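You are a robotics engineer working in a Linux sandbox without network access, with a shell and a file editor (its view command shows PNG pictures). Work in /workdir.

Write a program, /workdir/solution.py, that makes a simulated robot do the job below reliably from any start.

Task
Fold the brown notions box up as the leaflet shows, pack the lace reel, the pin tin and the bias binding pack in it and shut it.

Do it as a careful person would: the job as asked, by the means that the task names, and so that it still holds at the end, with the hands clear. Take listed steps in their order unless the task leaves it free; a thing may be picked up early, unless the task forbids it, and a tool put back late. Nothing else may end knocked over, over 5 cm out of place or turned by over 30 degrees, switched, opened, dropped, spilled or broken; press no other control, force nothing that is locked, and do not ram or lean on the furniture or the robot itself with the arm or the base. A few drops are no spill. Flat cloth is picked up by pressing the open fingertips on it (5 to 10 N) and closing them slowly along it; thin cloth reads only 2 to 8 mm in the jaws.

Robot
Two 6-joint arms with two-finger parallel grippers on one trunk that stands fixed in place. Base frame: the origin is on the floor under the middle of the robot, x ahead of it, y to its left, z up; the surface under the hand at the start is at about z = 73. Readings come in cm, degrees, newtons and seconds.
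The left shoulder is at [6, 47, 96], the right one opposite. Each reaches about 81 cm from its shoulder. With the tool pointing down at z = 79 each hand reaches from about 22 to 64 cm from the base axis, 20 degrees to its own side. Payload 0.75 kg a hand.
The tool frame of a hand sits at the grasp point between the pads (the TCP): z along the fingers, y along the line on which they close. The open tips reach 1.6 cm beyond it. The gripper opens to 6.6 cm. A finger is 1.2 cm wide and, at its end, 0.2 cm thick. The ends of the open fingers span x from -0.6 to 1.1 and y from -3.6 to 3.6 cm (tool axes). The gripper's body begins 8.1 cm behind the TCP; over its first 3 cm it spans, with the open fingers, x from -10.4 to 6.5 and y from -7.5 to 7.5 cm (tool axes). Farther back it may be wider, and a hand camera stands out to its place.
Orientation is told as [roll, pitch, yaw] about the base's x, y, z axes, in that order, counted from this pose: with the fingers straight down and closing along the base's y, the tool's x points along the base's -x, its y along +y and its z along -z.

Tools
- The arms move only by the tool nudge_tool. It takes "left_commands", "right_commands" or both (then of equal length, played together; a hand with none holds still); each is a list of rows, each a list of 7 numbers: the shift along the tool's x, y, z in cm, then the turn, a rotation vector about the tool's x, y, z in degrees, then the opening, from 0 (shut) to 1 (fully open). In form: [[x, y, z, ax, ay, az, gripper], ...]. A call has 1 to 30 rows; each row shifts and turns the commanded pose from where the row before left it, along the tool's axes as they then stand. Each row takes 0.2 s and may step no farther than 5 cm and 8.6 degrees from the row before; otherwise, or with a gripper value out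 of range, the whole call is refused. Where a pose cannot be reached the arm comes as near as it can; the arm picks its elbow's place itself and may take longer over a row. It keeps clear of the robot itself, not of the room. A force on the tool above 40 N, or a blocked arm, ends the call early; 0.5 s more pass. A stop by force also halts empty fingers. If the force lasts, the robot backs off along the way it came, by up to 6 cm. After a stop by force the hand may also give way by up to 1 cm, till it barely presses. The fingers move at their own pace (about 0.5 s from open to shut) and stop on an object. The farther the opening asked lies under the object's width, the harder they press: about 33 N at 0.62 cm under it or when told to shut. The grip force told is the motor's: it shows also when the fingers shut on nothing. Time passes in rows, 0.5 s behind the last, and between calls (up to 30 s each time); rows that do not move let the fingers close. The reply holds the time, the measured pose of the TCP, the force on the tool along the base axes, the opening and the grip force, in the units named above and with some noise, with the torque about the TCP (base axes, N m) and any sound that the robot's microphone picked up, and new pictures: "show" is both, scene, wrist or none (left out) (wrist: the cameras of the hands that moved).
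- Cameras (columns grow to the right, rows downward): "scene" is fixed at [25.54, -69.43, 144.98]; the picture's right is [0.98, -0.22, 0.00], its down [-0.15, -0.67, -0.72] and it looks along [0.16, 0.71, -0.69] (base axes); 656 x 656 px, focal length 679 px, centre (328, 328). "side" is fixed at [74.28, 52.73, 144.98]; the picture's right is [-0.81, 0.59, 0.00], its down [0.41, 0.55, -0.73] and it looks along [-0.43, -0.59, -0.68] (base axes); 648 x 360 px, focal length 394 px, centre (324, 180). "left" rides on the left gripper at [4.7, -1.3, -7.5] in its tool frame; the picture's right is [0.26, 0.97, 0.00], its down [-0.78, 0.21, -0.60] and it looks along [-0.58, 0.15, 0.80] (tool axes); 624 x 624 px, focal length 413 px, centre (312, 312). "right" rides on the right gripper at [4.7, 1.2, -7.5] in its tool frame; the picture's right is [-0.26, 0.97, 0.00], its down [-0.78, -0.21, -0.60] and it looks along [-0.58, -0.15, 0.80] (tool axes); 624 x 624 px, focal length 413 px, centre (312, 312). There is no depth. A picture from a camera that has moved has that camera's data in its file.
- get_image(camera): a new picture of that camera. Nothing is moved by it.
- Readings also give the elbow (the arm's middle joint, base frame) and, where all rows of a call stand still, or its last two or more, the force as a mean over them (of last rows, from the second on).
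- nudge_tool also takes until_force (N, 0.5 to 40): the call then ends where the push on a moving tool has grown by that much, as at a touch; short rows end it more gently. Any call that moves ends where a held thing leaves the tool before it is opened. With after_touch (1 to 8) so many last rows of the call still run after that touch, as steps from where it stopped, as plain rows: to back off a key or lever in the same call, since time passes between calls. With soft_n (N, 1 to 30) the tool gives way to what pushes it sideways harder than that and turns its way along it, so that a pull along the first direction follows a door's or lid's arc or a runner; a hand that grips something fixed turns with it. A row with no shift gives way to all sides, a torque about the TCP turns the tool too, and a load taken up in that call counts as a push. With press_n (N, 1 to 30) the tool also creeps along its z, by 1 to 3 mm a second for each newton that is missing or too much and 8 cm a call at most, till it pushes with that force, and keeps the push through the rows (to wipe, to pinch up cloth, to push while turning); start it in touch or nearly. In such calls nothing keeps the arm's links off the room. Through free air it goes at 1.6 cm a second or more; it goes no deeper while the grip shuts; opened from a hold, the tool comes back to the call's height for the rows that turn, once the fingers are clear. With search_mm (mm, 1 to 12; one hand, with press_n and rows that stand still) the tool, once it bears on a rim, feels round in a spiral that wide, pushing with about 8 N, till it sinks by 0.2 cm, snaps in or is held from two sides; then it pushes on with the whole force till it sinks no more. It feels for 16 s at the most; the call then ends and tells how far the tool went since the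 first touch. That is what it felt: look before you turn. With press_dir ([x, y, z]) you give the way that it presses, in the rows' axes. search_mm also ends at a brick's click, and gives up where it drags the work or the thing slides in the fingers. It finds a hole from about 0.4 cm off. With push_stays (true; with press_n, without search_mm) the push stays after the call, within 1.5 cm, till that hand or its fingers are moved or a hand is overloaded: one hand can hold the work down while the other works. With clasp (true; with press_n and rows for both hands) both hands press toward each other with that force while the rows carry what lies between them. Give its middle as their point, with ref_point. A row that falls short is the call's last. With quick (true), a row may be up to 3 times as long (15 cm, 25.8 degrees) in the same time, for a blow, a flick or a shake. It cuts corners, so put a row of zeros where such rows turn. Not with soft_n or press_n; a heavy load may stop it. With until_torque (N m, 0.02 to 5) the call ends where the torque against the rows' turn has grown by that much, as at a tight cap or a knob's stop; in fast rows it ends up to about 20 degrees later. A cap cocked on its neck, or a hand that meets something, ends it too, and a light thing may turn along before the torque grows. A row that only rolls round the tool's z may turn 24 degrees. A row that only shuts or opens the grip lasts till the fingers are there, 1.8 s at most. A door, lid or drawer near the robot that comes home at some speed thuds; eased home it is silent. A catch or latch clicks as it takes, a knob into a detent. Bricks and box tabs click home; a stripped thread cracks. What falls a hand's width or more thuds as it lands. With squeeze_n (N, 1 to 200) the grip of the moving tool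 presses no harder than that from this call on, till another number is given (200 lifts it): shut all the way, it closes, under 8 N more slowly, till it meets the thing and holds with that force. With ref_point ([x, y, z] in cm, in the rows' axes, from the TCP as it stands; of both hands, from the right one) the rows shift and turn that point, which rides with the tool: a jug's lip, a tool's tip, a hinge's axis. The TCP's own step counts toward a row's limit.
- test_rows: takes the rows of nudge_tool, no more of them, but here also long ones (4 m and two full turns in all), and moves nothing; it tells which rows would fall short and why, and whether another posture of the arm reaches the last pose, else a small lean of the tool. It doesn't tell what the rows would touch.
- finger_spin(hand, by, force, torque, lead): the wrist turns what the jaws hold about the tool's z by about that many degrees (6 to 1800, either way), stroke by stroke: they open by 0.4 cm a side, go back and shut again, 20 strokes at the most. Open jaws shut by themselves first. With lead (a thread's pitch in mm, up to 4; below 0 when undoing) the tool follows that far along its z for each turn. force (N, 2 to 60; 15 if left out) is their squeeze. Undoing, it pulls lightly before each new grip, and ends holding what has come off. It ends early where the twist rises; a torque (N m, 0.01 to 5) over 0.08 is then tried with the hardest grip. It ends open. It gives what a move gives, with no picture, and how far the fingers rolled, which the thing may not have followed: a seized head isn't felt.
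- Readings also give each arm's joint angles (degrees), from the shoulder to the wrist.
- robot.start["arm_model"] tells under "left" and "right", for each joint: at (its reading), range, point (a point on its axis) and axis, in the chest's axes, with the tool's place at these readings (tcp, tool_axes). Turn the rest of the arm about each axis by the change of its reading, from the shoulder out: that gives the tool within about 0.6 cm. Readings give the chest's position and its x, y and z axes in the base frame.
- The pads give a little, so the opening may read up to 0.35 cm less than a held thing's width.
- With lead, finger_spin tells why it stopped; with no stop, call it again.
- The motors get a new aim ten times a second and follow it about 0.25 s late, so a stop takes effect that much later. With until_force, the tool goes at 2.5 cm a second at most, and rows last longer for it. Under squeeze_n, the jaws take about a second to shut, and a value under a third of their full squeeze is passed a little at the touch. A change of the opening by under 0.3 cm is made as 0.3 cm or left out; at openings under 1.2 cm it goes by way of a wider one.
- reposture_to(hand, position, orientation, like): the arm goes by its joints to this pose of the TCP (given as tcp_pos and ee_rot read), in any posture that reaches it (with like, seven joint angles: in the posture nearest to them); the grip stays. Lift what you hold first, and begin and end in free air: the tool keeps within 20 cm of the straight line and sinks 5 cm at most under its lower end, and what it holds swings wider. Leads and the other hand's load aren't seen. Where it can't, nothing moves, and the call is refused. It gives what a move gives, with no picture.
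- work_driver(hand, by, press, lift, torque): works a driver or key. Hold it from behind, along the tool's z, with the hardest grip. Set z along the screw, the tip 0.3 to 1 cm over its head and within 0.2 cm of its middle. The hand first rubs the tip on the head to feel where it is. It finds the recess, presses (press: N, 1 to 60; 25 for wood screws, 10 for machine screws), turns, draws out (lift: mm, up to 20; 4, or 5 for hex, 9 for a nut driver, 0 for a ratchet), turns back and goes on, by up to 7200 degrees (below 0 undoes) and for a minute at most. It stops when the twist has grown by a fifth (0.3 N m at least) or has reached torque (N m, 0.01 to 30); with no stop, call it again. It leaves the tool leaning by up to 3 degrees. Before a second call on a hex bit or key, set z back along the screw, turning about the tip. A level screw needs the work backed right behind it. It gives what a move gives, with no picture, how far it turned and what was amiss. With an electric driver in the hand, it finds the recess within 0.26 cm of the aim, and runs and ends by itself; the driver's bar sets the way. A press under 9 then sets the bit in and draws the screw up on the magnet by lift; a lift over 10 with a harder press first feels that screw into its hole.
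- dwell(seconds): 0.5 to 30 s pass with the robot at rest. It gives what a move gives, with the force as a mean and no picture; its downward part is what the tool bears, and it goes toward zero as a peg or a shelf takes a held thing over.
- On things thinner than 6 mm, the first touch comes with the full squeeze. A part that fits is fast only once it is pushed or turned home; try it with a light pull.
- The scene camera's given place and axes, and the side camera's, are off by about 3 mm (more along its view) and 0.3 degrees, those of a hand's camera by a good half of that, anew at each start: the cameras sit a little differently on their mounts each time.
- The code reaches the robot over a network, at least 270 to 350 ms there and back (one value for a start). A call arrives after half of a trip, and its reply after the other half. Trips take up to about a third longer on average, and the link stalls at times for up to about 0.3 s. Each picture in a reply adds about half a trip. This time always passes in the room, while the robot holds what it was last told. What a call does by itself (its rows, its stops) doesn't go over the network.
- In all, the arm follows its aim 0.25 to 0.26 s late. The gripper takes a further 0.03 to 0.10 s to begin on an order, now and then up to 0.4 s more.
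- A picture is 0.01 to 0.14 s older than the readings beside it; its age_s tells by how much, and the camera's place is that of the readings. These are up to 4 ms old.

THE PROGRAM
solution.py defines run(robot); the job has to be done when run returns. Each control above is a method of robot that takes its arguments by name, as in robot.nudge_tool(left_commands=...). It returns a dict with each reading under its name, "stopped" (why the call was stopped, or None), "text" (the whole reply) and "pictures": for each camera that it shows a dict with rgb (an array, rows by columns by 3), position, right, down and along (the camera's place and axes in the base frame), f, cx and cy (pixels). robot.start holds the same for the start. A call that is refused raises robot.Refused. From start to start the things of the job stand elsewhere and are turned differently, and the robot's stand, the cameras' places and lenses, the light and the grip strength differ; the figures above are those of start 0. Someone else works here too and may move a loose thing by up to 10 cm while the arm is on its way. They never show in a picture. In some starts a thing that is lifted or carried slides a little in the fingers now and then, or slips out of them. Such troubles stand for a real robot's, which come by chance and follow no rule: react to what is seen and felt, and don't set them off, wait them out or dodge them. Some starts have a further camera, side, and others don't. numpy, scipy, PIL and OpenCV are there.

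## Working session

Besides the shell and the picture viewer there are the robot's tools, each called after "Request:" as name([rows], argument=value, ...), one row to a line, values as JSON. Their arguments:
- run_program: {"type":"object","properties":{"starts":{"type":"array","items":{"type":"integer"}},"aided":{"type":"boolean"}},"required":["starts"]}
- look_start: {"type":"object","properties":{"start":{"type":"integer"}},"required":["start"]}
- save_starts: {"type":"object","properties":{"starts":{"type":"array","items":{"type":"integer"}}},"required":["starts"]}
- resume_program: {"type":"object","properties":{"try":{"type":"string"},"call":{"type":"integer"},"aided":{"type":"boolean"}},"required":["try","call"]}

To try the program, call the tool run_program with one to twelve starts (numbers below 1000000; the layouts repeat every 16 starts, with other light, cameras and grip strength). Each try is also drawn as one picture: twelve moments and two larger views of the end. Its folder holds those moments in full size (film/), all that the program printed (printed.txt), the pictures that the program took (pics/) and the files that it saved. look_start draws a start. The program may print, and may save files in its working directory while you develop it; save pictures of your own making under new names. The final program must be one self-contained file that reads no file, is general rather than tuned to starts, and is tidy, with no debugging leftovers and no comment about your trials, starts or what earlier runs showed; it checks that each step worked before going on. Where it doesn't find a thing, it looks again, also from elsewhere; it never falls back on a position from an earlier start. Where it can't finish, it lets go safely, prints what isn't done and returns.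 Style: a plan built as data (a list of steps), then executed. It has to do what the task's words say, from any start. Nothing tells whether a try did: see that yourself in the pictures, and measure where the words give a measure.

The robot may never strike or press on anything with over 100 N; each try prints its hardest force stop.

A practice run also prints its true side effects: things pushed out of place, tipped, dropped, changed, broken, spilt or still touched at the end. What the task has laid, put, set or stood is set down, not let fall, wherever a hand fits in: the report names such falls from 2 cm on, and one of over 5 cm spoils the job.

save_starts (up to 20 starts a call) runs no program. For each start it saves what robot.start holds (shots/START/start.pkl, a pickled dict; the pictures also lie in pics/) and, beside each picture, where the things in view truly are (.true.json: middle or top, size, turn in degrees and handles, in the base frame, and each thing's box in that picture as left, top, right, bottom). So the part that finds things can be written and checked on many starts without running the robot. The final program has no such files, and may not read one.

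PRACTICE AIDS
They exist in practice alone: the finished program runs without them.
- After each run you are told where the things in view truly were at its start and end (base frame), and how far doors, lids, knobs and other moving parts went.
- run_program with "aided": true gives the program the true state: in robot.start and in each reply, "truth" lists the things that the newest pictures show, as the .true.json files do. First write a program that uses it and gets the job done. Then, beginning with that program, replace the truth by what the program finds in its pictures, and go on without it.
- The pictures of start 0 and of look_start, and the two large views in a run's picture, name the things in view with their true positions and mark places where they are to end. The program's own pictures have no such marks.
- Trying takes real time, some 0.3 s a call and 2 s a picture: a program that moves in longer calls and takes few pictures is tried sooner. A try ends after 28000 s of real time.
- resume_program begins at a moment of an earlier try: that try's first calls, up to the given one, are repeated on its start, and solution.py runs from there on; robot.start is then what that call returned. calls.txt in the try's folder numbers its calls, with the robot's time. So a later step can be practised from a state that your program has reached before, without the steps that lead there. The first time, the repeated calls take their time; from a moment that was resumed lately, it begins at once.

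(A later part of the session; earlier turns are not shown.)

```bash
cd /workdir; cat src/00_head.py src/10_arm.py
```

```text
"""Fold the notions box, pack the lace reel, the pin tin and the bias binding pack, and shut it.

The job is the list PLAN at the end of the file. Every step looks at the box with a hand camera,
acts, looks again to check the result, and is repeated if the check fails.

Units are cm, degrees and newtons. The box has its own frame: u across, v from the front wall
toward the lid, z up from the middle of the floor card. Points of a panel are given as they lie in
the flat blank.
"""
import itertools
from collections import namedtuple
from contextlib import suppress
from functools import cached_property, partial

import cv2
import numpy as np
from scipy.spatial import cKDTree
from scipy.spatial.transform import Rotation


class Trouble(Exception):
    """A step did not come out as it should."""


# ---------------------------------------------------------------------------------- geometry

X, Y, UP = np.eye(3)
TABLE = 73.0


def unit(vector):
    return np.asarray(vector, float) / np.linalg.norm(vector)


def cos(angle):
    return np.cos(np.radians(angle))


def sin(angle):
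    return np.sin(np.radians(angle))


def atan(y, x):
    return np.degrees(np.arctan2(y, x))


def wrap(angle):
    return (angle + 180) % 360 - 180


def turn(vector):
    """The rotation matrix of a rotation vector."""
    return cv2.Rodrigues(np.radians(np.asarray(vector, float)))[0]


def turn_of(matrix):
    """The rotation vector of a rotation matrix."""
    return Rotation.from_matrix(matrix).as_rotvec(degrees=True)


def heading(angle):
    return np.array([cos(angle), sin(angle), 0.0])


def grid(*axes):
    """All combinations of the given values, one to a row."""
    return np.stack(np.meshgrid(*axes, indexing="ij"), -1).reshape(-1, len(axes))


def span(half, step):
    """Values from -half to half, zero among them."""
    count = int(half / step)
    return np.arange(-count, count + 1) * step


def outside(corners, points):
    """How far points lie outside the convex hull of the corners, seen from above."""
    hull = cv2.convexHull(np.float32([corner[:2] for corner in corners]))
    return -np.array([cv2.pointPolygonTest(hull, (float(point[0]), float(point[1])), True) for point in points])


# ---------------------------------------------------------------------------------- the arms

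TIP = 1.6  # from the TCP to the fingertips
OPEN = 6.6
ROWS = 30  # to a call
TOOL = 19.97  # from the wrist to the TCP
UPPER_ARM = np.array([5.955, 0, 30])
FOREARM = 30.0
LOWEST = np.array([-175, -104, 20, -175, -105, -175])
HIGHEST = np.array([175, 70, 178, 175, 126, 175])
GIVE = np.array([0.87, 0.26, 0.2, 0.69, 0.33, 8.0])  # degrees that each joint yields to a N m
ERROR_SPREAD = np.r_[[1.5] * 6, [0.2] * 3]  # of the joints' zeros and of the camera's turn on its mount
FINGERS_DOWN = np.diag([-1.0, 1.0, -1.0])
HAND_CORNERS = np.vstack([grid((-3, 3), (-7.7, 7.7), (-7.7, -10.2)), grid((6.6,), (-2.6, 2.6), (-7.4, -9.7)),
                          grid((-11.7,), (-2.3, 2.3), (-9.7, -14.2))])
BODY = 15.0, 83.0  # how far forward and up the robot's platform goes


class Aim(namedtuple("Aim", "position axes width load")):
    """A true pose for the tool, an opening, and the force and torque that the tool will meet there."""

    def shifted(self, shift):
        return self._replace(position=self.position + shift)

    def raised(self, height):
        return self.shifted(height * UP).free()

    def opened(self, width):
        return self._replace(width=width)

    def free(self):
        return self._replace(load=np.zeros(6))

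    def against(self, force, point=None):
        lever = TIP * self.axes[:, 2] if point is None else point - self.position
        return self._replace(load=np.r_[force, np.cross(lever, force)])


def clears_body(aim):
    corners = aim.position + HAND_CORNERS @ aim.axes.T
    return np.linalg.norm(np.maximum(corners[:, ::2] - BODY, 0), axis=1).min() > 2.8


def tool_axes(pointing, closing):
    pointing = unit(pointing)
    closing = unit(closing - pointing * (closing @ pointing))
    return np.column_stack([np.cross(closing, pointing), closing, pointing])


def fingertip(point, axes, width=0.0, finger=0, corner=0.0, force=(0, 0, 0)):
    """The aim that brings one fingertip (finger -1 or 1), or the middle between both, to a point."""
    position = point - axes @ [corner, finger * width / 2, TIP]
    return Aim(position, axes, width, None).against(np.asarray(force, float), point)


def low_corner(axes, down=-UP):
    """Where along the tool's x a fingertip first touches a surface that lies in the given direction."""
    return 0.6 * np.clip(axes[:, 0] @ down / 0.05, -1, 1)


class Arm:
    """Kinematics and motion of one arm. Its joints are soft and their zeros are off, so every command
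    is corrected for the calibrated zeros, for gravity, for friction and for the expected load."""

    def __init__(self, link, name, side):
        self.link, self.name, self.side = link, name, side
        model = link.readings["arm_model"][name]
        self.shoulder = np.round(link.readings["chest position"], 1) + model["point"][1]
        self.signs = np.array([-side, 1, 1, -side, 1, -side])
        self.errors, self.camera_shift = np.zeros(9), np.zeros(3)
        self.opening = min(self.width, OPEN)
        self.steady = self.stale = False
        self.adopt()

    def reading(self, name):
        return self.link.readings[f"{self.name}_{name}"]

    @property
    def width(self):
        return self.reading("width")

    def read_pose(self):
        axes = Rotation.from_euler("xyz", self.reading("ee_rot"), degrees=True).as_matrix() @ FINGERS_DOWN
        return np.array(self.reading("tcp_pos")), axes

    def adopt(self):
        """Take the present pose as the target."""
        self.target, self.friction, self.load = self.joints(), np.zeros(6), np.zeros(6)
        self.note_stop()

    def note_stop(self):
        """After a stop the robot commands the pose that keeps the arm where it is."""
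        joints = self.joints()
        self.command, self.drifted = self.forward(joints - self.sag(joints)), True

    def chain(self, joints):
        waist = turn(UP * joints[0])
        upper = waist @ turn(Y * joints[1])
        elbow = self.shoulder + upper @ UPPER_ARM
        fore = upper @ turn(Y * joints[2])
        wrist = elbow + FOREARM * fore[:, 2]
        rolled = fore @ turn(UP * joints[3])
        tool = rolled @ turn(Y * joints[4]) @ turn(UP * joints[5])
        pivots = np.array([self.shoulder, self.shoulder, elbow, elbow, wrist, wrist])
        axes = np.array([UP, waist[:, 1], waist[:, 1], fore[:, 2], rolled[:, 1], tool[:, 2]])
        return wrist + TOOL * tool[:, 2], tool, pivots, axes

    def forward(self, joints):
        return self.chain(joints)[:2]

    def jacobian(self, joints):
        position, _, pivots, axes = self.chain(joints)
        return np.vstack([np.cross(axes, position - pivots).T, axes.T])

    def stretch(self, aim):
        return np.linalg.norm(aim.position - TOOL * aim.axes[:, 2] - self.shoulder)

    def inverse(self, position, axes, near=None):
        """True joint angles for a pose, or None where it is out of reach."""
        wrist = position - TOOL * axes[:, 2] - self.shoulder
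        upper, offset = np.linalg.norm(UPPER_ARM), atan(UPPER_ARM[0], UPPER_ARM[2])
        bend = (wrist @ wrist - upper ** 2 - FOREARM ** 2) / (2 * upper * FOREARM)
        if abs(bend) > 1:
            return None
        bend = np.degrees(np.arccos(bend))
        waist = atan(wrist[1], wrist[0])
        lift = atan(np.hypot(*wrist[:2]), wrist[2]) - atan(FOREARM * sin(bend), upper + FOREARM * cos(bend)) - offset
        rest = (turn(UP * waist) @ turn(Y * (lift + bend + offset))).T @ axes
        joints = np.array([waist, lift, bend + offset, atan(rest[1, 2], rest[0, 2]),
                           atan(np.hypot(rest[0, 2], rest[1, 2]), rest[2, 2]), atan(rest[2, 1], -rest[2, 0])])
        flipped = wrap(joints * [1, 1, 1, 1, -1, 1] + [0, 0, 0, 180, 0, 180])
        if near is not None and np.abs(flipped - near).sum() < np.abs(joints - near).sum():
            joints = flipped
        return joints if (joints > LOWEST + 1).all() and (joints < HIGHEST - 1).all() else None

    def reaches(self, aims, stretch=57.5, twist=120):
        """Whether the arm can pass through these aims with some play left in every joint."""
        path = [self.inverse(aim.position, aim.axes) for aim in aims]
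        if any(joints is None for joints in path) or max(map(self.stretch, aims)) > stretch \
                or not all(map(clears_body, aims)):
            return False
        path = np.array(path)
        return bool((path[:, 3:] > [-twist, 12, -170]).all() and (path[:, 3:] < [twist, 120, 170]).all()
                    and (np.abs(np.diff(path, axis=0)) < 120).all())

    def joints(self):
        """The joint readings, sharpened by the finer reading of the tool's pose."""
        joints = np.array(self.reading("joint angles"), float)[[0, 1, 3, 4, 5, 6]] * self.signs
        position, axes = self.forward(joints)
        read_position, read_axes = self.read_pose()
        slope = np.vstack([self.jacobian(joints) * np.r_[[np.radians(2.5)] * 3, 1, 1, 1][:, None], np.eye(6)])
        misfit = np.r_[2.5 * (read_position - position), turn_of(read_axes @ axes.T), np.zeros(6)]
        return joints + np.linalg.lstsq(slope, misfit, rcond=None)[0]

    def pose(self):
        """Where the tool truly is."""
        return Aim(*self.forward(self.joints() + self.errors[:6]), self.width, np.zeros(6))

    def aim(self):
        """Where the tool is meant to be."""
        return Aim(*self.forward(self.target + self.errors[:6]), self.opening, self.load)

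    def miss(self, way):
        """How far the tool has stayed off its aim in a direction."""
        return (self.pose().position - self.aim().position) @ way

    def solve(self, position, axes, near=None):
        joints = self.inverse(position, axes, None if near is None else near + self.errors[:6])
        if joints is None:
            raise Trouble(f"the {self.name} hand cannot reach {np.round(position)}")
        return joints - self.errors[:6]

    def sag(self, joints):
        """How far the arm's own weight turns each joint."""
        _, tool, pivots, axes = self.chain(joints)
        masses = ((0.8, (pivots[1] + pivots[2]) / 2), (0.7, (pivots[2] + pivots[4]) / 2),
                  (0.9, pivots[4] + 7 * tool[:, 2]))
        shoulder, elbow = (sum(np.cross(centre - pivots[joint], -0.0981 * mass * UP) @ axes[joint]
                               for mass, centre in masses[joint - 1:]) for joint in (1, 2))
        return np.array([0, 0.145 * shoulder, 0.11 * elbow, 0, 0, 0])

    def ordered_pose(self):
        """The pose to command so that the arm comes to rest at its target."""
        sag = self.sag(self.target)
        sticking = self.friction * [0.12, 0.35 + 0.38 * abs(sag[1]), 0.3, 0.15, 0.2, 0.15]
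        yielding = GIVE * (self.jacobian(self.target).T @ self.load) / 100
        return self.forward(self.target - sag + sticking - yielding)

    def advance(self, joints, opening, load):
        if not self.steady:
            self.friction = np.clip(self.friction + (joints - self.target) / 0.12, -1, 1)
        self.target, self.opening, self.load = joints, opening, load
        return (*self.ordered_pose(), opening)

    def row_to(self, position, axes, opening):
        """The row that takes the command to a pose, or as far toward it as a row may go."""
        old_position, old_axes = self.command
        shift, spin = old_axes.T @ (position - old_position), turn_of(old_axes.T @ axes)
        share = 1 / max(1, np.linalg.norm(shift) / 4.9, np.linalg.norm(spin) / 8.5)
        self.command = old_position + old_axes @ shift * share, old_axes @ turn(spin * share)
        return [*map(float, np.r_[shift, spin] * share), float(np.clip(opening / OPEN, 0, 1))]

    def rows_needed(self, aim, step, spin):
        start = self.aim()
        return max(1, np.linalg.norm(aim.position - start.position) / step,
                   np.linalg.norm(turn_of(start.axes.T @ aim.axes)) / spin,
                   np.linalg.norm((aim.load - start.load)[:3]) / 5)

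    def glide(self, aim, count):
        """Commands for a straight move to an aim."""
        start = self.aim()
        spin = turn_of(start.axes.T @ aim.axes)
        return [self.advance(self.solve(start.position + share * (aim.position - start.position),
                                        start.axes @ turn(share * spin), self.target),
                             aim.width, start.load + share * (aim.load - start.load))
                for share in np.arange(1, count + 1) / count]

    def go(self, *aims, **options):
        return self.link.move({self: aims}, **options)

    def press(self, force, *aims, way=-UP, push_stays=True, **options):
        """Go through the aims while the tool bears with a force."""
        direction = [float(x) for x in aims[len(aims) // 2].axes.T @ way]
        self.drifted = True
        return self.go(*aims, press_n=float(force), press_dir=direction, push_stays=push_stays, **options)

    def bear_down(self, pressing, force):
        """Press harder step by step, until the reading shows a force on top of the joints' friction.
        pressing gives the aim for a load. Gives the load that it took."""
        for load in np.linspace(0.6, 1, 4) * force:
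            self.go(pressing(load * UP), step=1)
            if self.reading("ft_force")[2] > force + 9:
                break
        return load

    def home_in(self, aim):
        """Go to an aim and make up for what the readings show to be missing sideways. Gives that correction."""
        shift = np.zeros(3)
        for _ in range(4):
            self.go(*[aim.shifted(shift)] * 2, step=1)
            miss = (aim.position - self.pose().position) * [1, 1, 0]
            if np.linalg.norm(miss) < 0.12:
                break
            shift = shift + 0.8 * miss
        return shift

    def brace(self, way):
        """From now on, allow for the joints' friction as for a motion in this direction."""
        self.friction, self.steady = np.sign(np.linalg.solve(self.jacobian(self.target), np.r_[way, 0, 0, 0])), True
        self.friction[[0, 3, 5]] = 0

    def settle(self):
        """Set the command afresh, in free air, after it has crept or been reset."""
        self.steady, self.load, self.friction = False, np.zeros(6), np.sign(self.target - self.joints())
        position, axes = self.ordered_pose()
        angles = Rotation.from_matrix(axes @ FINGERS_DOWN).as_euler("xyz", degrees=True)
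        self.link.call("reposture_to", hand=self.name, position=position.tolist(), orientation=angles.tolist(),
                       like=np.insert(self.target * self.signs, 2, 0).tolist())
        self.command, self.drifted = (position, axes), False

    def rise(self, height):
        """Lift the fingertips straight up to a height."""
        aim = self.aim()
        self.steady = False
        lift = height - (aim.position + TIP * aim.axes[:, 2])[2]
        if lift > 0.3:
            self.go(aim.free(), self.within_reach(aim.raised(lift)), step=3)
        if self.drifted:
            self.settle()

    def within_reach(self, aim):
        """The aim, drawn in toward the shoulder as far as the arm needs."""
        inward = unit((self.shoulder - aim.position) * [1, 1, 0])
        while self.stretch(aim) > 59.3 and (self.shoulder - aim.position) @ inward > 10:
            aim = aim.shifted(0.5 * inward)
        return aim

    def travel(self, aim, height=82.0, **options):
        """Rise, swing over by the joints with the fingertips above a height, and come down to the aim."""
        self.rise(height)
        above = self.within_reach(aim.raised(max(0, height - (aim.position + TIP * aim.axes[:, 2])[2])))
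        start, goal = self.target, self.solve(above.position, above.axes)
        count = int(max(self.rows_needed(above, 4, 7), np.abs(goal - start).max() / 6)) + 1
        path = []
        for share in np.arange(1, count + 1) / count:
            position, axes = self.forward(start + share * (goal - start) + self.errors[:6])
            lack = max(0, height - (position + TIP * axes[:, 2])[2])
            path.append(self.within_reach(Aim(position + lack * UP, axes, aim.width, np.zeros(6))))
        if np.linalg.norm(above.position - aim.position) > 0.01:
            path.append(aim.free())
        self.go(*path, step=4.5, spin=8, **options)

    def picture(self):
        return View(self.link.call("get_image", camera=self.name)["pictures"][self.name], self)


class Link:
    """The robot with its two arms and its latest readings."""

    def __init__(self, robot):
        self.robot, self.readings, self.sounds = robot, dict(robot.start), ""
        self.arms = [Arm(self, "left", 1), Arm(self, "right", -1)]

    def call(self, control, **arguments):
        try:
            reply = getattr(self.robot, control)(**arguments)
        except self.robot.Refused as refusal:
            for arm in self.arms:
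                arm.drifted = True
            raise Trouble(f"{control} was refused: {refusal}") from refusal
        self.readings.update(reply)
        self.sounds += reply.get("heard") or ""
        return reply

    def fixed_views(self):
        names = [name for name in self.robot.start["pictures"] if name not in ("left", "right")]
        return [View(self.call("get_image", camera=name)["pictures"][name]) for name in names]

    def move(self, ways, step=2.5, spin=5.0, **options):
        """Take one or both arms through their aims, in step with each other."""
        commands = {arm: [] for arm in ways}
        try:
            for index in range(max(map(len, ways.values()))):
                aims = {arm: way[min(index, len(way) - 1)] for arm, way in ways.items()}
                count = int(np.ceil(max(arm.rows_needed(aim, step, spin) for arm, aim in aims.items()) - 1e-3))
                for arm, aim in aims.items():
                    commands[arm] += arm.glide(aim, count)
        except Trouble:
            for arm in ways:
                arm.target, arm.load, arm.drifted = arm.joints(), np.zeros(6), True
            raise
        done, total = 0, len(next(iter(commands.values())))
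        while done < total:
            self.restore([arm for arm in self.arms if arm not in ways])
            reply = self.call("nudge_tool", **options, **{
                f"{arm.name}_commands": [arm.row_to(*command) for command in planned[done:done + ROWS]]
                for arm, planned in commands.items()})
            stopped = reply["stopped"] or ""
            if stopped:
                for arm in self.arms:
                    arm.note_stop()
                    arm.stale = arm not in ways
            if "left the tool" in stopped:
                done += int(stopped.split("row ")[1].split()[0])
            elif stopped or "out of reach" in reply["text"]:
                for arm in ways:
                    arm.adopt()
                raise Trouble(stopped or "an arm fell short of its aim")
            else:
                done += ROWS

    def restore(self, arms):
        """A stop resets both commands; give an idle arm its own back, so that it goes on holding."""
        for arm in arms:
            if arm.stale:
                arm.stale = False
                command = (*arm.ordered_pose(), arm.opening)
                self.call("nudge_tool", **{f"{arm.name}_commands": [arm.row_to(*command) for _ in range(2)]})
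```

```bash
cd /workdir; cat src/85_shut.py src/90_plan.py
```

```text
# ---------------------------------------------------------------------------------- packing and shutting

def inspect_inside(job, arm, *names):
    """Look down into the box and note where the named goods lie on its floor."""
    point = job.box.point("floor", 0, 0)
    rest(job, job.other(arm))
    view = look(job, arm, point + 5 * heading(bearing(arm, point)), distance=30, height=HIGH)
    for name in names:
        place = spot_packed(GOODS[name], view, job.box)
        if place is not None:
            job.packed[name] = place
            job.goods.pop(name, None)


def stand_box(job):
    rest(job, job.back)
    seize_wall(job, LAST_STATION, 0)
    release_wall(job)
    inspect_inside(job, job.front)


def is_ready(job):
    return not job.holding and stands_at(job, job.station(LAST_STATION), 2)


def pack(job, name):
    """Take a thing from the table, or from where it has fallen in the box, and set it in its place."""
    if not is_ready(job):
        stand_box(job)
    for arm in job.arms:
        if name not in job.goods and name not in job.packed:
            inspect_inside(job, arm, name)
    if name in job.packed:
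        if is_packed(job, name):
            return
        grasp = choose_grasp(job, name)
        rest(job, job.other(grasp.arm))
        grasp.arm.travel(gripping(grasp).raised(7), HIGH)
        del job.packed[name]
        take(job, grasp)
    else:
        pick_up(job, name, True)
    job.placed.discard(name)
    goal = in_slot(job.grasp, job.box)
    if goal.skew or goal.lean > 15 or not feasible(goal):
        return park(job)
    from_behind = (job.grasp.foot - job.box.point("floor", 0, 7)) @ job.box.backward > 0
    set_down(job, goal, job.box.outside("flap", 4)[2] + 3 if from_behind else TABLE + 8)
    job.placed.add(name)
    inspect_inside(job, goal.arm, name, *job.packed)


def is_packed(job, name):
    """Whether a thing was seen in the box, and either lies where it was set or cannot be taken again."""
    if name not in job.packed:
        return False
    off = np.linalg.norm(job.packed[name][:2] - job.box.point("floor", *GOODS[name].slot)[:2])
    return name in job.placed and off < 1.2 or choose_grasp(job, name) is None


class Shutting:
    """The aims of both hands while they shut the lid."""

    def __init__(self, job):
        self.box, self.front, self.back = job.box, job.front, job.back

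    def anchor(self, v, height=0.0, force=0.0):
        """The front hand, lying low, with its open fingers on the wall top."""
        return fingertip(self.box.point("floor", 0, v, 4.85 + height), leaning(self.box.place[2] + 90, 63),
                         corner=0.6, force=force * UP).opened(4)

    def on_lid(self, wall, lid, lean, distance, gap, width, rear, force):
        axes = leaning(self.box.place[2] - 90, lean) @ turn(-90 * self.back.side * UP)
        point = self.box.bent({"back wall": wall, "lid": lid}).outside("lid", distance, gap)
        return fingertip(point, axes, width, rear * np.sign(axes[:, 1] @ self.box.backward), force=force)

    def raising(self, wall, lid, gap=0.2, force=0.0):
        """The back hand with its upper finger behind the lid; it opens and slides down as the lid bends."""
        distance, width = np.interp(lid, (0, 12, 36), (10.5, 9.5, 7.3)), np.interp(lid, (2, 24), (0, OPEN))
        slope = max(0, 63 - wall - lid)
        push = -force * self.box.bent({"back wall": wall, "lid": lid}).normal("lid")
        return self.on_lid(wall, lid, 50, distance, gap + 2.3 * sin(slope) / cos(slope), width, -1, push)

    def lowering(self, lid, down=0.0, forward=0.0, gap=0.0):
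        """The back hand with both open fingertips on the lid; the rear one, by the hinge, holds the box down."""
        return self.on_lid(90, lid, 90 - lid, 0.7, gap, OPEN, 1, down * UP + forward * self.box.backward)

    def tucking(self, lid, flap, force=0.0, gap=0.0):
        """The front hand with the back of its shut fingers against the edge of the flap."""
        box = self.box.bent({"back wall": 90, "lid": lid, "flap": flap})
        edge, slope = box.outside("flap", 3.9), np.clip(lid + flap - 165, -20, 5)
        drop = min(2, edge[2] - TABLE - 6.1)
        tip = edge - drop * UP + (drop * sin(slope) / cos(slope) - 0.2 - gap) * box.backward
        axes = leaning(box.place[2] + 90, slope + 23 + 0.7 * (lid - 64)) @ turn(-90 * self.front.side * UP)
        return fingertip(tip, axes).against(-force * (cos(slope + 20) * box.backward + sin(slope + 20) * UP), edge)


def raise_lid(job):
    """While the front hand holds the box, push the back wall upright and the lid forward."""
    front, back = job.front, job.back
    rest(job, front)
    inspect_lid(job, "back wall", "lid", "flap", swing=20)
    inspect_inside(job, front)
    aims, wall, lid = Shutting(job), job.box["back wall"], job.box["lid"]
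    front.travel(aims.anchor(-6, 3), 84)
    front.go(aims.anchor(-6, 0.5), aims.anchor(-6), aims.anchor(-6, force=16), step=1)
    start = aims.raising(wall, lid, 1.2)
    back.travel(start.shifted(-6 * start.axes[:, 2]), HIGH)
    job.box = job.box.bent({"back wall": 48, "lid": 40})
    back.go(start, *(aims.raising(angle, lid, force=1) for angle in np.linspace(wall + 5, 90, 7)),
            *(aims.raising(90, angle, force=2) for angle in np.linspace(lid, max(lid, 36), 4)))
    for _ in range(3):
        back.go(aims.lowering(45, 2, 2), aims.lowering(53, 2, 2), aims.lowering(61, 3, 2))
        if back.miss(-job.box.backward) < 0.45:
            break
        back.go(aims.lowering(45, gap=0.6).shifted(0.5 * job.box.backward))


def tuck_flap(job):
    """While the back hand holds the box down and lowers the lid, bend the flap in behind the front wall."""
    front, back, aims, flap = job.front, job.back, Shutting(job), job.box["flap"]
    back.go(aims.lowering(61, 12, 3))
    front.go(aims.anchor(-6), aims.anchor(-6.2, 0.6), aims.anchor(-9, 0.6), aims.anchor(-13, 1))
    back.go(aims.lowering(64, 15, 3))
    front.go(aims.anchor(-14, 2.5))
    front.travel(aims.tucking(64, flap, gap=3.5), TABLE + 6)
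    front.go(*[aims.tucking(64, flap, gap=0.7)] * 4)

    def through(*stages):
        """Each stage: lid, flap and push for the front hand; lid and forward push for the back hand."""
        job.link.move({front: [aims.tucking(*stage[:3]) for stage in stages],
                       back: [aims.lowering(stage[3], 15, stage[4]) for stage in stages]}, step=0.35)

    through((64, flap + 6, 1.5, 64, 3), (64, 70, 3.5, 64, 4), (64, 85, 5.5, 64, 5), (64, 100, 6.5, 64, 5),
            (65, 108, 6.5, 65, 5))
    if front.miss(-job.box.backward) > 0.5:
        raise Trouble("the flap does not bend far enough")
    through((69, 107, 6.5, 70, 5), (72, 105, 6.5, 76, 5))
    job.link.move({front: [aims.tucking(72, 105, gap=0.5), aims.tucking(72, 105, gap=5).raised(0.6)],
                   back: [aims.lowering(77, 15, 3), aims.lowering(78, 15, 2)]})
    if back.miss(UP) > 0.45:
        raise Trouble("the lid does not go down")


def leave_lid(job):
    """Draw the back hand off backward, so that a lid that has not caught can rise freely."""
    lid = 90 - np.degrees(np.arccos(-job.back.aim().axes[2, 2]))
    aims = [Shutting(job).lowering(angle, gap=0.7) for angle in np.linspace(lid, 45, 4)]
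    job.back.go(*aims, aims[-1].shifted(11 * job.box.backward + 5 * UP))


def shut_lid(job):
    """Tuck the flap in, unless it is in already, and press the lid home."""
    if job.box["lid"] > 20:
        rest(job, *job.arms)
        inspect_shut(job)
        if is_shut(job):
            return
    back, ajar = job.back, job.box["back wall"] > 75
    if ajar:
        rest(job, job.front)
        back.travel(Shutting(job).lowering(78, gap=3), HIGH)
        back.go(Shutting(job).lowering(78), step=1)
    else:
        if not is_ready(job):
            stand_box(job)
        raise_lid(job)
    try:
        if not ajar:
            tuck_flap(job)
        back.go(*(Shutting(job).lowering(angle, 15, (92 - angle) / 7) for angle in (80, 85, 92)), step=1)
    finally:
        leave_lid(job)
    rest(job, back)
    inspect_shut(job)


def inspect_shut(job):
    """Look from the front, where a lid that stands ajar or has sprung open shows best."""
    guesses = each_of(("back wall", "lid", "flap"), (89, 92, 87), (87, 78, 95), (48, 40, 52), (42, 10, 48))
    view = look(job, job.front, job.box.point("floor", 0, 0, 4), "lid", guesses=guesses,
                axes=leaning(job.box.place[2] + 90, 25), distance=30, height=HIGH, swing=15)
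    top = np.array([job.box.point("floor", u, v, 4.9) for u, v in grid(span(7, 0.5), span(5, 0.5))])
    if is_shut(job) and sum(view.sample(colour, top)[0].sum() for colour in ("red", "purple")) > 12:
        job.box = job.box.bent(guesses[2])


def is_shut(job):
    return job.box["back wall"] > 80 and job.box["back wall"] + job.box["lid"] > 175


# ---------------------------------------------------------------------------------- the plan

# A step is tried until its check holds. One that is not vital only prepares the way for later steps.
Step = namedtuple("Step", "title action done tries vital", defaults=[True])


def for_each(names, title, action, done, *more):
    def bound(function, name):
        return lambda job: function(job, job.named(name))

    return [Step(title.format(name), bound(action, name), bound(done, name), *more) for name in names]


def stands(least):
    return lambda job, name: job.box[name] >= least


PLAN = [
    Step("find the blank", calibrate, lambda job: job.calibrated, 3),
    Step("find the goods", survey, lambda job: len(job.goods) == len(GOODS), 2, False),
    *for_each(GOODS, "get the {} out of the way", move_aside, lambda job, name: not in_the_way(job, name), 4, False),
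    Step("lay the blank ready", slide_blank, lambda job: stands_at(job, job.front_station), 7, False),
    *for_each(("near side", "far side"), "fold the {} up", raise_side, stands(78), 15),
    *for_each(("near front ear", "far front ear", "near back ear", "far back ear"),
              "fold the {} in", fold_ear, stands(72), 3),
    Step("lift the inner wall", lift_inner_wall, lambda job: job.box["inner wall"] >= 22, 7),
    Step("fold the front wall up", raise_front_wall, lambda job: job.box["front wall"] > 30, 3),
    Step("crease the wall top", crease_wall_top, lambda job: job.box["wall top"] > 20, 2, False),
    Step("roll the inner wall over", roll_inner_wall, lambda job: job.box["front wall"] > 78, 5),
    Step("lock the tabs", lock_tabs, lambda job: job.clicks and job.front not in job.holding, 4),
    Step("press the tabs home", seat_tabs, lambda job: "wall top" in job.creased, 2, False),
    *for_each(("far back ear", "near back ear"), "set the {} square", square_ear,
              lambda job, name: name in job.creased and job.box[name] >= 85, 3),
    Step("fold the back wall up", raise_back_wall, lambda job: job.box["back wall"] > 30, 3),
    *for_each(("far wing", "near wing"), "crease the {}", fold_wing, stands(86), 7),
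    Step("crease the flap", fold_flap, lambda job: job.box["flap"] > 38, 3),
    Step("stand the box ready for packing", stand_box, is_ready, 3),
    *for_each(GOODS, "pack the {}", pack, is_packed, 7),
    Step("shut the lid", shut_lid, is_shut, 4),
]


def back_off(job):
    """Free every hand that does not hold the box, and lift it clear."""
    put_back(job)
    for arm in job.arms:
        if arm not in job.holding:
            with suppress(Trouble):
                aim, arm.steady = arm.aim().free(), False
                widths = np.linspace(arm.width, OPEN, 6) if arm.width > 0.1 else [0]
                arm.go(*map(aim.opened, widths), aim.opened(widths[-1]).shifted(-3 * aim.axes[:, 2]), squeeze_n=200)
            with suppress(Trouble):
                arm.rise(HIGH)


def carry_out(job, step):
    for _ in range(step.tries):
        if step.done(job):
            return True
        try:
            step.action(job)
            job.troubled = False
        except Trouble as trouble:
            job.troubled = True
            print(f"{step.title}: {trouble}")
            back_off(job)
    return step.done(job)


def execute(job, plan):
    for number, step in enumerate(plan):
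        if not carry_out(job, step) and step.vital:
            print("Not done: " + "; ".join(step.title for step in plan[number:] if step.vital))
            break
    else:
        print("The box is folded, packed and shut.")
    job.holding.clear()
    back_off(job)
    with suppress(Trouble):
        rest(job, *job.arms)


def run(robot):
    execute(Job(robot), PLAN)
```

```bash
cd /workdir; cat src/20_box.py src/50_job.py src/dev_log.py
```

```text
# ---------------------------------------------------------------------------------- the box

SKIN = 0.15  # half the thickness of the card
TABS = 3.1, 6.4  # where the inner wall's tabs and the floor's slots begin and end, to either side

Panel = namedtuple("Panel", "parent hinge outward length outline")


def blank_panels():
    """The panels of the blank. Each outline runs anticlockwise and begins with the hinge."""
    middle = {
        "floor": (None, 0, 0, [(8.65, -6.9), (8.65, 6.9)]),
        "front wall": ("floor", -6.9, -1, [(8.74, -6.9), (8.74, -11.7)]),
        "wall top": ("front wall", -11.7, -1, [(8.37, -11.7), (8.37, -12.41)]),
        "inner wall": ("wall top", -12.41, -1, [(8.33, -12.41), (8.12, -17.0)]),
        "back wall": ("floor", 6.9, 1, [(8.65, 6.9), (8.65, 11.7)]),
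        "lid": ("back wall", 11.7, 1, [(8.2, 11.7), (8.2, 24.5)]),
        "flap": ("lid", 24.5, 1, [(7.7, 24.5), (6.6, 28.45)]),
    }
    paired = {
        "side": ("floor", (8.65, 0), (1, 0), 4.8, [(8.65, 6.57), (8.65, -6.57), (13.45, -6.57), (13.45, 6.57)]),
        "front ear": ("side", (8.65, -6.57), (0, -1), 6.0,
                      [(13.28, -6.57), (8.95, -6.57), (8.95, -12.55), (12.28, -12.55), (13.28, -10.5)]),
        "back ear": ("side", (8.65, 6.57), (0, 1), 5.4,
                     [(8.95, 6.57), (13.28, 6.57), (13.28, 10.1), (12.28, 12.0), (8.95, 12.0)]),
        "wing": ("lid", (8.2, 19.3), (1, 0), 4.0,
                 [(8.2, 23.7), (8.2, 12.1), (9.3, 12.5), (10.4, 13.4), (11.4, 14.8), (12.2, 16.5), (12.2, 22.2)]),
    }
    panels = {}
    for name, (parent, v, way, (near, far)) in middle.items():
        outline = np.array([(-near[0], near[1]), near, far, (-far[0], far[1])])
        if way < 0:
            outline = outline * [-1, 1]
        panels[name] = Panel(parent, v * Y, way * Y, abs(far[1] - near[1]), outline)
    for (name, (parent, hinge, outward, length, outline)), (word, way) in itertools.product(
            paired.items(), (("left", -1), ("right", 1))):
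        outline = np.array(outline) * [way, 1]
        if way < 0:
            outline = np.roll(outline[::-1], 2, 0)
        panels[f"{word} {name}"] = Panel(parent if parent in middle else f"{word} {parent}",
                                         np.array([way * hinge[0], hinge[1], 0]),
                                         np.array([way * outward[0], outward[1], 0]), length, outline)
    return panels


PANELS = blank_panels()
NAMES = list(PANELS)


class Box:
    """The place of the box (x, y, yaw) and the angle of each crease, 0 when flat."""

    def __init__(self, place, angles=None):
        self.place = np.array(place, float)
        self.angles = {name: 0.0 for name in PANELS} | (angles or {})
        self.frames = {}

    def __getitem__(self, name):
        return self.angles[name]

    def bent(self, angles):
        return Box(self.place, self.angles | angles)

    def moved(self, place):
        return Box(place, self.angles)

    def frame(self, name="floor"):
        """The rotation and shift that take points of the flat blank to where this panel has them."""
        if name not in self.frames:
            parent, hinge, outward, _, _ = PANELS[name]
            if parent is None:
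                self.frames[name] = turn(UP * self.place[2]), np.array([*self.place[:2], TABLE + SKIN])
            else:
                axes, origin = self.frame(parent)
                fold = turn(np.array([outward[1], -outward[0], 0]) * self.angles[name])
                self.frames[name] = axes @ fold, origin + axes @ (hinge - fold @ hinge)
        return self.frames[name]

    def point(self, name, u, v, z=0.0):
        axes, origin = self.frame(name)
        return origin + axes @ [u, v, z]

    def outside(self, name, distance, gap=0.0, along=0.0):
        """The point on a panel's outer face at a distance from its hinge, or a gap off that face."""
        _, hinge, outward, _, _ = PANELS[name]
        return self.point(name, *(hinge + distance * outward + along * np.cross(outward, UP) - (SKIN + gap) * UP))

    def normal(self, name):
        """The way that a panel moves when it is folded further."""
        return self.frame(name)[0][:, 2]

    def hinge(self, name):
        """The middle of a panel's hinge, and the way that the panel points when it is unfolded."""
        parent, hinge, outward, _, _ = PANELS[name]
        return self.point(parent, *hinge), self.frame(parent)[0] @ outward

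    @property
    def across(self):
        return heading(self.place[2])

    @property
    def backward(self):
        return heading(self.place[2] + 90)

    def footprint(self):
        """The corners of all panels, seen from above."""
        return np.array([self.point(name, *corner)[:2] for name in PANELS for corner in PANELS[name].outline])


def edge_samples(spacing=0.4):
    """Points along all edges of the card: the panel, the point, the edge's outward normal, and the panel
    whose crease runs there (the floor's number for a free edge)."""
    rows = []
    for number, (name, panel) in enumerate(PANELS.items()):
        for index, (start, end) in enumerate(zip(panel.outline, np.roll(panel.outline, -1, 0))):
            length, way = np.linalg.norm(end - start), unit(end - start)
            for distance in np.arange(0.3, length - 0.25, spacing):
                point, normal = np.r_[start + distance * way, 0], np.array([way[1], -way[0], 0])
                joined = [k for k, child in enumerate(PANELS.values())
                          if child.parent == name and child.outward @ normal > 0.99]
                crease = number if index == 0 and panel.parent else joined[0] if joined else 0
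                if name == "inner wall" and normal[1] < -0.99 and TABS[0] < abs(point[0]) < TABS[1]:
                    point += 0.27 * normal
                rows.append((number, point, normal, crease))
    for way, u, (v, facing) in itertools.product((-1, 1), np.arange(*TABS, spacing), ((-6.0, -1), (-6.45, 1))):
        rows.append((0, np.array([way * u, v, 0]), facing * Y, 0))
    return [np.array(column) for column in zip(*rows)]


EDGE_PANEL, EDGE_POINT, EDGE_NORMAL, EDGE_CREASE = edge_samples()


# ---------------------------------------------------------------------------------- looking

SIGHT = unit([-0.4, 0, 0.92])  # the clearest line of sight of a hand camera, in tool axes
EYE = np.array([4.7, 0, -7.5])
HIGH = 95.0  # a height that clears the raised lid

# roll of the tool, lean along the arm, lean across it, distance of the camera
CALIBRATION_VIEWS = [(0, 0, 0, 30), (75, 10, 0, 24), (40, -10, -15, 24), (0, 15, -28, 27),
                     (0, 25, 0, 29), (0, 12, 28, 27), (-75, 10, 0, 24), (-125, 20, 0, 27)]
SURVEY_SPOTS = [(46, 32), (60, 30), (36, 42), (54, 46), (36, 22), (62, 14)]


class Job:
    """What is known of the box and the goods, and which hand has which part."""

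    def __init__(self, robot):
        self.link = Link(robot)
        self.arms = self.link.arms
        self.box = None
        self.calibrated = False
        self.troubled = False  # whether the last attempt at a step was broken off
        self.traction = 1.0  # how much of the fingers' motion the blank followed when it was last slid
        self.goods = {}  # where each thing lies on the table
        self.packed = {}  # where each thing lies in the box
        self.placed = set()  # the things that were set down in the box, not dropped into it
        self.grasp = None  # the thing that is being carried
        self.table = None  # the points of the table top with nothing on them but the box and the goods
        self.holding = {}  # the arms that hold the box, and how
        self.creased = set()  # the panels that have been bent as far as they need

    @property
    def clicks(self):
        return self.link.sounds.count("click")

    @property
    def way(self):
        """1 if the lid lies toward the robot's left, else -1."""
        return 1 if self.box.backward[1] > 0 else -1

    @property
    def front(self):
        """The arm on the side of the front wall."""
        return self.arms[self.way > 0]

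    @property
    def back(self):
        return self.arms[self.way < 0]

    def named(self, name):
        """The name of a panel that is given as near or far, seen from the robot."""
        near, far = ("left", "right")[::self.way]
        return name.replace("near", near).replace("far", far)

    def other(self, arm):
        return self.arms[arm.side > 0]

    def station(self, spot):
        """The place of a box for a spot (x, y, yaw) that is given as for a lid toward the robot's left."""
        return np.array([spot[0], self.way * spot[1], 90 + self.way * (spot[2] - 90)])

    def on_table(self, points):
        return cKDTree(self.table).query(np.asarray(points)[:, :2])[0] < 0.75

    @property
    def front_station(self):
        """Where the blank is best worked on, as far as the table leaves room beyond its front end."""
        for y in (-14, -13, -12, -11):
            box = Box(self.station((38.3, y, 0)))
            if self.on_table([box.point("floor", u, v) for u, v in grid(span(4, 1), range(-20, -14))]).mean() > 0.97:
                break
        return box.place


def bearing(arm, point):
    return atan(point[1] - arm.shoulder[1], point[0] - arm.shoulder[0])


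def leaning(direction, lean):
    """Tool axes with the fingers leaning in a direction and the jaws level."""
    return tool_axes(heading(direction) * sin(lean) - UP * cos(lean), heading(direction + 90))


def arm_axes(arm, point, lean=0.0, sideways=0.0, roll=0.0):
    """Tool axes that lean away from the shoulder, and sideways, on the way to a point."""
    direction = bearing(arm, point)
    return turn(heading(direction) * sideways * arm.side) @ leaning(direction, lean) @ turn(UP * roll * arm.side)


def looking_at(arm, point, axes, distance):
    """The aim from which the open hand's camera sees a point, or as near to it as the arm reaches."""
    aim = Aim(point - axes @ (EYE + distance * SIGHT), axes, OPEN, np.zeros(6))
    inward = unit((arm.shoulder - point) * [1, 1, 0])
    while arm.stretch(aim) > 57:
        aim = aim.shifted(inward)
    return aim


def least_lean(arm, plan, leans=range(0, 50, 5), stretch=56.5):
    """The first lean for which the arm reaches all the aims of a plan."""
    for lean in leans:
        if arm.reaches(plan(lean), stretch):
            return lean
    raise Trouble(f"the work is out of the {arm.name} hand's reach")


def rest(job, *arms):
    """Take the given hands, unless they hold the box, up and out of the way."""
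    for arm in arms:
        aim = Aim(np.array([30, 33 * arm.side, 99.0]), FINGERS_DOWN, OPEN, np.zeros(6))
        if arm not in job.holding and arm.rows_needed(aim, 0.5, 2) > 1:
            arm.travel(aim, HIGH)


def each_of(names, *angles):
    return [dict(zip(names, values)) for values in angles]


def fits(box, views):
    gain, counted = box_agreement(box, views)
    return counted > 25 and gain > 0.55 * counted


def see(job, views, *names, swing=35, guesses=({},)):
    """Bring the place of the box, and the angles of the named creases, up to date. Guesses are sets of
    angles, for when the creases may have ended in quite different ways."""
    def follow(guess):
        box = search_place(guess, views, guess.place + grid(span(1.6, 0.4), span(1.6, 0.4), span(6, 1.5)), 0.3)
        for name in names * min(2, len(names)):
            least = max(-18 * ("ear" in name), guess[name] - swing)
            box = search_angle(box, views, name, least, min(guess[name] + swing, 112))
        return fit_box(box, views, loose=names)

    def best(boxes):
        return max(map(follow, boxes), key=lambda box: box_agreement(box, views) @ [1, -0.4])

    guesses = [job.box.bent(angles) for angles in guesses]
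    job.box = best(guesses)
    if not fits(job.box, views):
        wide, places = views + job.link.fixed_views(), guesses[0].place + grid(span(13, 1), span(13, 1), span(45, 5))
        job.box = best(search_place(guess, wide, places, 0.9) for guess in guesses)
    return fits(job.box, views)


def look(job, arm, point, *names, axes=None, distance=21.0, height=82.0, **options):
    """Look at a point of the box, and from farther off if what is seen there does not fit. Gives the view."""
    for farther, roll in ((0, 0), (8, 25), (12, -25)):
        tool = arm_axes(arm, point) if axes is None else axes
        arm.travel(looking_at(arm, point, tool @ turn(UP * roll), distance + farther), height)
        view = arm.picture()
        if see(job, [view], *names, **options):
            return view
    raise Trouble("the box is not seen as expected")


def calibrate(job):
    """Find the blank, look at it from several sides with each hand, and learn the arms' errors."""
    rest(job, *job.arms)
    fixed = job.link.fixed_views()
    box, views = find_blank(fixed), []
    for arm in job.arms:
        spot = min((box.point("floor", 0, v) for v in (-6, 17)), key=lambda p: np.linalg.norm(p - arm.shoulder))
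        spot[0] = min(spot[0], 44)
        for roll, lean, sideways, distance in CALIBRATION_VIEWS:
            aim = looking_at(arm, spot, arm_axes(arm, spot, lean, sideways, roll), distance)
            if arm.reaches([aim]):
                arm.travel(aim)
                views.append(arm.picture())
        rest(job, arm)
    job.box = fit_calibration(box, job.arms, views)
    job.calibrated = sum(fits(job.box, [view]) for view in views) >= len(views) - 1


def survey(job):
    """Look over the table until all goods that are not packed have been found, and note where it is bare."""
    views, job.goods = [], {}
    rest(job, *job.arms)
    for number, (x, y) in enumerate(SURVEY_SPOTS):
        for arm in job.arms:
            if arm not in job.holding:
                spot = np.array([x, y * arm.side, TABLE])
                arm.travel(looking_at(arm, spot, arm_axes(arm, spot), 34), HIGH)
                views.append(arm.picture())
        fresh = views[-len(job.arms):] + (job.link.fixed_views() if number == 1 else [])
        for name, view in itertools.product(GOODS, fresh):
            if name not in job.goods and name not in job.packed:
                place = spot_good(GOODS[name], view)
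                if place is not None:
                    job.goods[name] = place
        views += fresh[len(job.arms):]
        if number and len(job.goods) + len(job.packed) == len(GOODS):
            break
    if job.table is None or not job.holding:
        points = grid(np.arange(20, 76.0), np.arange(-60, 61.0), [TABLE])
        free = bare_table(views, points) | (outside(job.box.footprint(), points) < 1.5) & (points[:, 0] > 29)
        for name, place in job.goods.items():
            free |= np.linalg.norm(points[:, :2] - place[:2], axis=1) < radius(GOODS[name]) + 2
        job.table = points[free, :2]
    rest(job, *job.arms)


# ---- development only
import pickle, time, sys, base64, zlib, traceback
np.set_printoptions(precision=2, suppress=True, linewidth=220)
SHORT={'left side':'LS','right side':'RS','left front ear':'LF','right front ear':'RF','left back ear':'LB','right back ear':'RB','front wall':'FW','wall top':'WT','inner wall':'IW','back wall':'BW','lid':'LID','left wing':'LW','right wing':'RW','flap':'FL'}
class Dev: loud=False; n=0; truth={}; log=None; tag=''; now={}; job=None; states={}; last={}; gauge=None; watch=None; low=9; keys='FW WT IW RF LF RS LS'; step=0; start=None; stop=None; seen={}
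_print=print
def print(*a,**k):
    with open('log.txt','a') as f: _print(*a,**k,file=f)
    if Dev.loud or (a and str(a[0]).startswith(('Not done','The box is','stop at'))): _print(*[str(x)[:400 if Dev.loud else 90] for x in a],**k)
_call=Link.call
def call(self,control,**kw):
    Dev.n+=1
    try: r=_call(self,control,**kw)
    except Trouble: Dev.n-=1; raise
    if control!='get_image' and Dev.job:
        with open('trace.txt','a') as f:
            for a in self.arms:
                if f'{a.name}_commands' in kw or kw.get('hand')==a.name:
                    P,A=a.pose(),a.aim(); f.write(f"{Dev.n} {Dev.tag[:14]} {a.name[0]} rows={len(kw.get(a.name+'_commands',[]))} pn={kw.get('press_n','')} tip={(P.position+TIP*P.axes[:,2]).round(2)} off={(P.position-A.position).round(2)} rot={turn_of(P.axes@A.axes.T).round(1)} F={np.array(a.reading('ft_force')).round(0)} w={a.width} g={a.reading('gripper_force')} {(r['stopped'] or '')[:40]} {r.get('heard') or ''}\n")
    ex=[l for l in r['text'].split('\n') if l.startswith(('stopped','heard')) or 'out of reach' in l] if control!='test_rows' else []
    ex=[e[:110] for e in ex if 'left the tool' not in e or Dev.tag.startswith(('get','pack'))]
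    if ex: print(f'   #{Dev.n}',*ex)
    if r.get('pictures'):
        t=r.get('truth') or []
        t=t.get('things',t) if isinstance(t,dict) else t
        Dev.now={x['name'].replace('brown notions box','').strip().replace('lid flap','flap').replace('lid wing','wing') or 'box':x for x in t if x['name']!='lid'}; Dev.truth.update(Dev.now); Dev.seen.update(Dev.now)
        if Dev.log is None: Dev.log=open('log.pkl','wb')
        j=Dev.job
        pickle.dump(dict(n=Dev.n,tag=Dev.tag,rd={k:v for k,v in self.readings.items() if k not in('pictures','truth','text')},pics={k:{a:b for a,b in p.items() if a!='rgb'} for k,p in r['pictures'].items()},truth=Dev.now,errors=[a.errors for a in self.arms],shift=[a.camera_shift for a in self.arms],box=(j.box.place,j.box.angles) if j and j.box else None),Dev.log); Dev.log.flush()
    if control=='nudge_tool' and Dev.watch and Dev.tag.startswith(Dev.watch):
        A=[a for a in self.arms if f'{a.name}_commands' in kw]; b=Dev.job.box; ax,o=b.frame(); t=''
        for a in A:
            p,R,w,_=a.pose(); T=[ax.T@(p+R@[0,f*w/2,TIP]-o) for f in(-1,1)]
            if T[0][2]<Dev.low and Dev.job.holding.get(a) not in('flap','lid'): t+=f" {a.name[0]} {T[0].round(1)}{T[1].round(1) if w>.6 else ''} F={np.array(a.reading('ft_force')).round(0)} g={a.reading('gripper_force'):.0f}"
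        if t: show(Dev.job,t,Dev.keys)
    return r
Link.call=call
def compare(job,tag=''):
    b=job.box; T=Dev.seen; Dev.seen={}; d=''
    if b is None: return
    if 'box' in T:
        d=b.place-[*T['box']['centre'][:2],T['box']['yaw']]; d[2]=(d[2]+90)%180-90; d=d.round(1)
    o=[]
    for k,s in SHORT.items():
        t=T[k].get('now') if k in T else None; bad=t is not None and abs(t-b[k])>3.5
        if bad or abs(b[k]-Dev.last.get(k,0))>3: o.append(f'{s}={b[k]:.0f}'+(f'/{t:.0f}' if t is not None else '')+'!'*int(bad)); Dev.last[k]=b[k]
    print(f"{tag} #{Dev.n} t={job.link.readings['time_s']:.0f}",b.place.round(1),d,*o)
def peek(job,cam,tag=''):
    job.link.call('get_image',camera=cam); print('   peek',tag,Dev.n,*(f"{s}={Dev.now[k]['now']:.0f}" for k,s in SHORT.items() if k in Dev.now and abs(Dev.now[k]['now']-job.box[k])>2.5),Dev.now.get('box',{}).get('centre'),Dev.now.get('box',{}).get('yaw'))
def snapshot(job):
    A=[{k:v for k,v in a.__dict__.items() if k!='link'} for a in job.arms]
    J={k:v for k,v in job.__dict__.items() if k not in('link','arms','holding','box','grasp')}
    return dict(sounds=job.link.sounds,n=Dev.n,step=Dev.tag,arms=A,job=J,box=job.box and (job.box.place,job.box.angles),holding={a.name:v for a,v in job.holding.items()},model={k:job.link.readings[k] for k in('arm_model','chest position')},cams=list(job.link.robot.start['pictures']))
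class Stop(Exception): pass
_carry=carry_out
def carry_out(job,step):
    if Dev.stop and step.title.startswith(Dev.stop): raise Stop
    def act(job):
        Dev.tag=step.title; Dev.states[Dev.n]=pickle.dumps(snapshot(job)); pickle.dump(Dev.states,open('states.pkl','wb')); n=Dev.n
        try: step.action(job)
        finally: compare(job,f'{n}:{step.title[:26]}')
    return _carry(job,step._replace(action=act))
class Resumed:
    def __init__(s,r,S): s._r=r; s.start={**r.start,**S['model'],'pictures':dict.fromkeys(S['cams'])}
    def __getattr__(s,k): return getattr(s._r,k)
def make_job(robot):
    if not Dev.start: job=Dev.job=Job(robot); return job,0
    S=pickle.loads(zlib.decompress(base64.b64decode(Dev.start))); job=Dev.job=Job(Resumed(robot,S)); Dev.n=S['n']
    for a,d in zip(job.arms,S['arms']): a.__dict__.update(d)
    S['job'].pop('clicks',0); job.link.sounds=S.get('sounds',''); job.__dict__.update(S['job']); job.packed=dict(job.packed); job.box=S['box'] and Box(*S['box']); job.holding={a:S['holding'][a.name].replace('front wall','far end') for a in job.arms if a.name in S['holding']}
    if job.box: Dev.last=dict(job.box.angles)
    S['step']=Dev.step or S['step']
    return job,[s.title.startswith(S['step']) for s in PLAN].index(True)
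def run(robot):
    job,first=make_job(robot)
    try: execute(job,PLAN[first:])
    except Stop: Dev.states[Dev.n]=pickle.dumps(dict(snapshot(job),step=[s.title for s in PLAN if s.title.startswith(Dev.stop or Dev.tag)][0])); pickle.dump(Dev.states,open('states.pkl','wb')); print('stop at',Dev.n)
def show(job,tag='',keys='FW WT IW RF LF RS LS BW LID',cam='scene'):
    job.link.call('get_image',camera=cam); N={SHORT[k]:v for k,v in Dev.now.items() if k in SHORT}; b=Dev.now.get('box',{})
    print(' ',Dev.n,*(f"{s}={N[s]['now']:.1f}" for s in keys.split() if s in N),*b.get('centre',()),tag)
```

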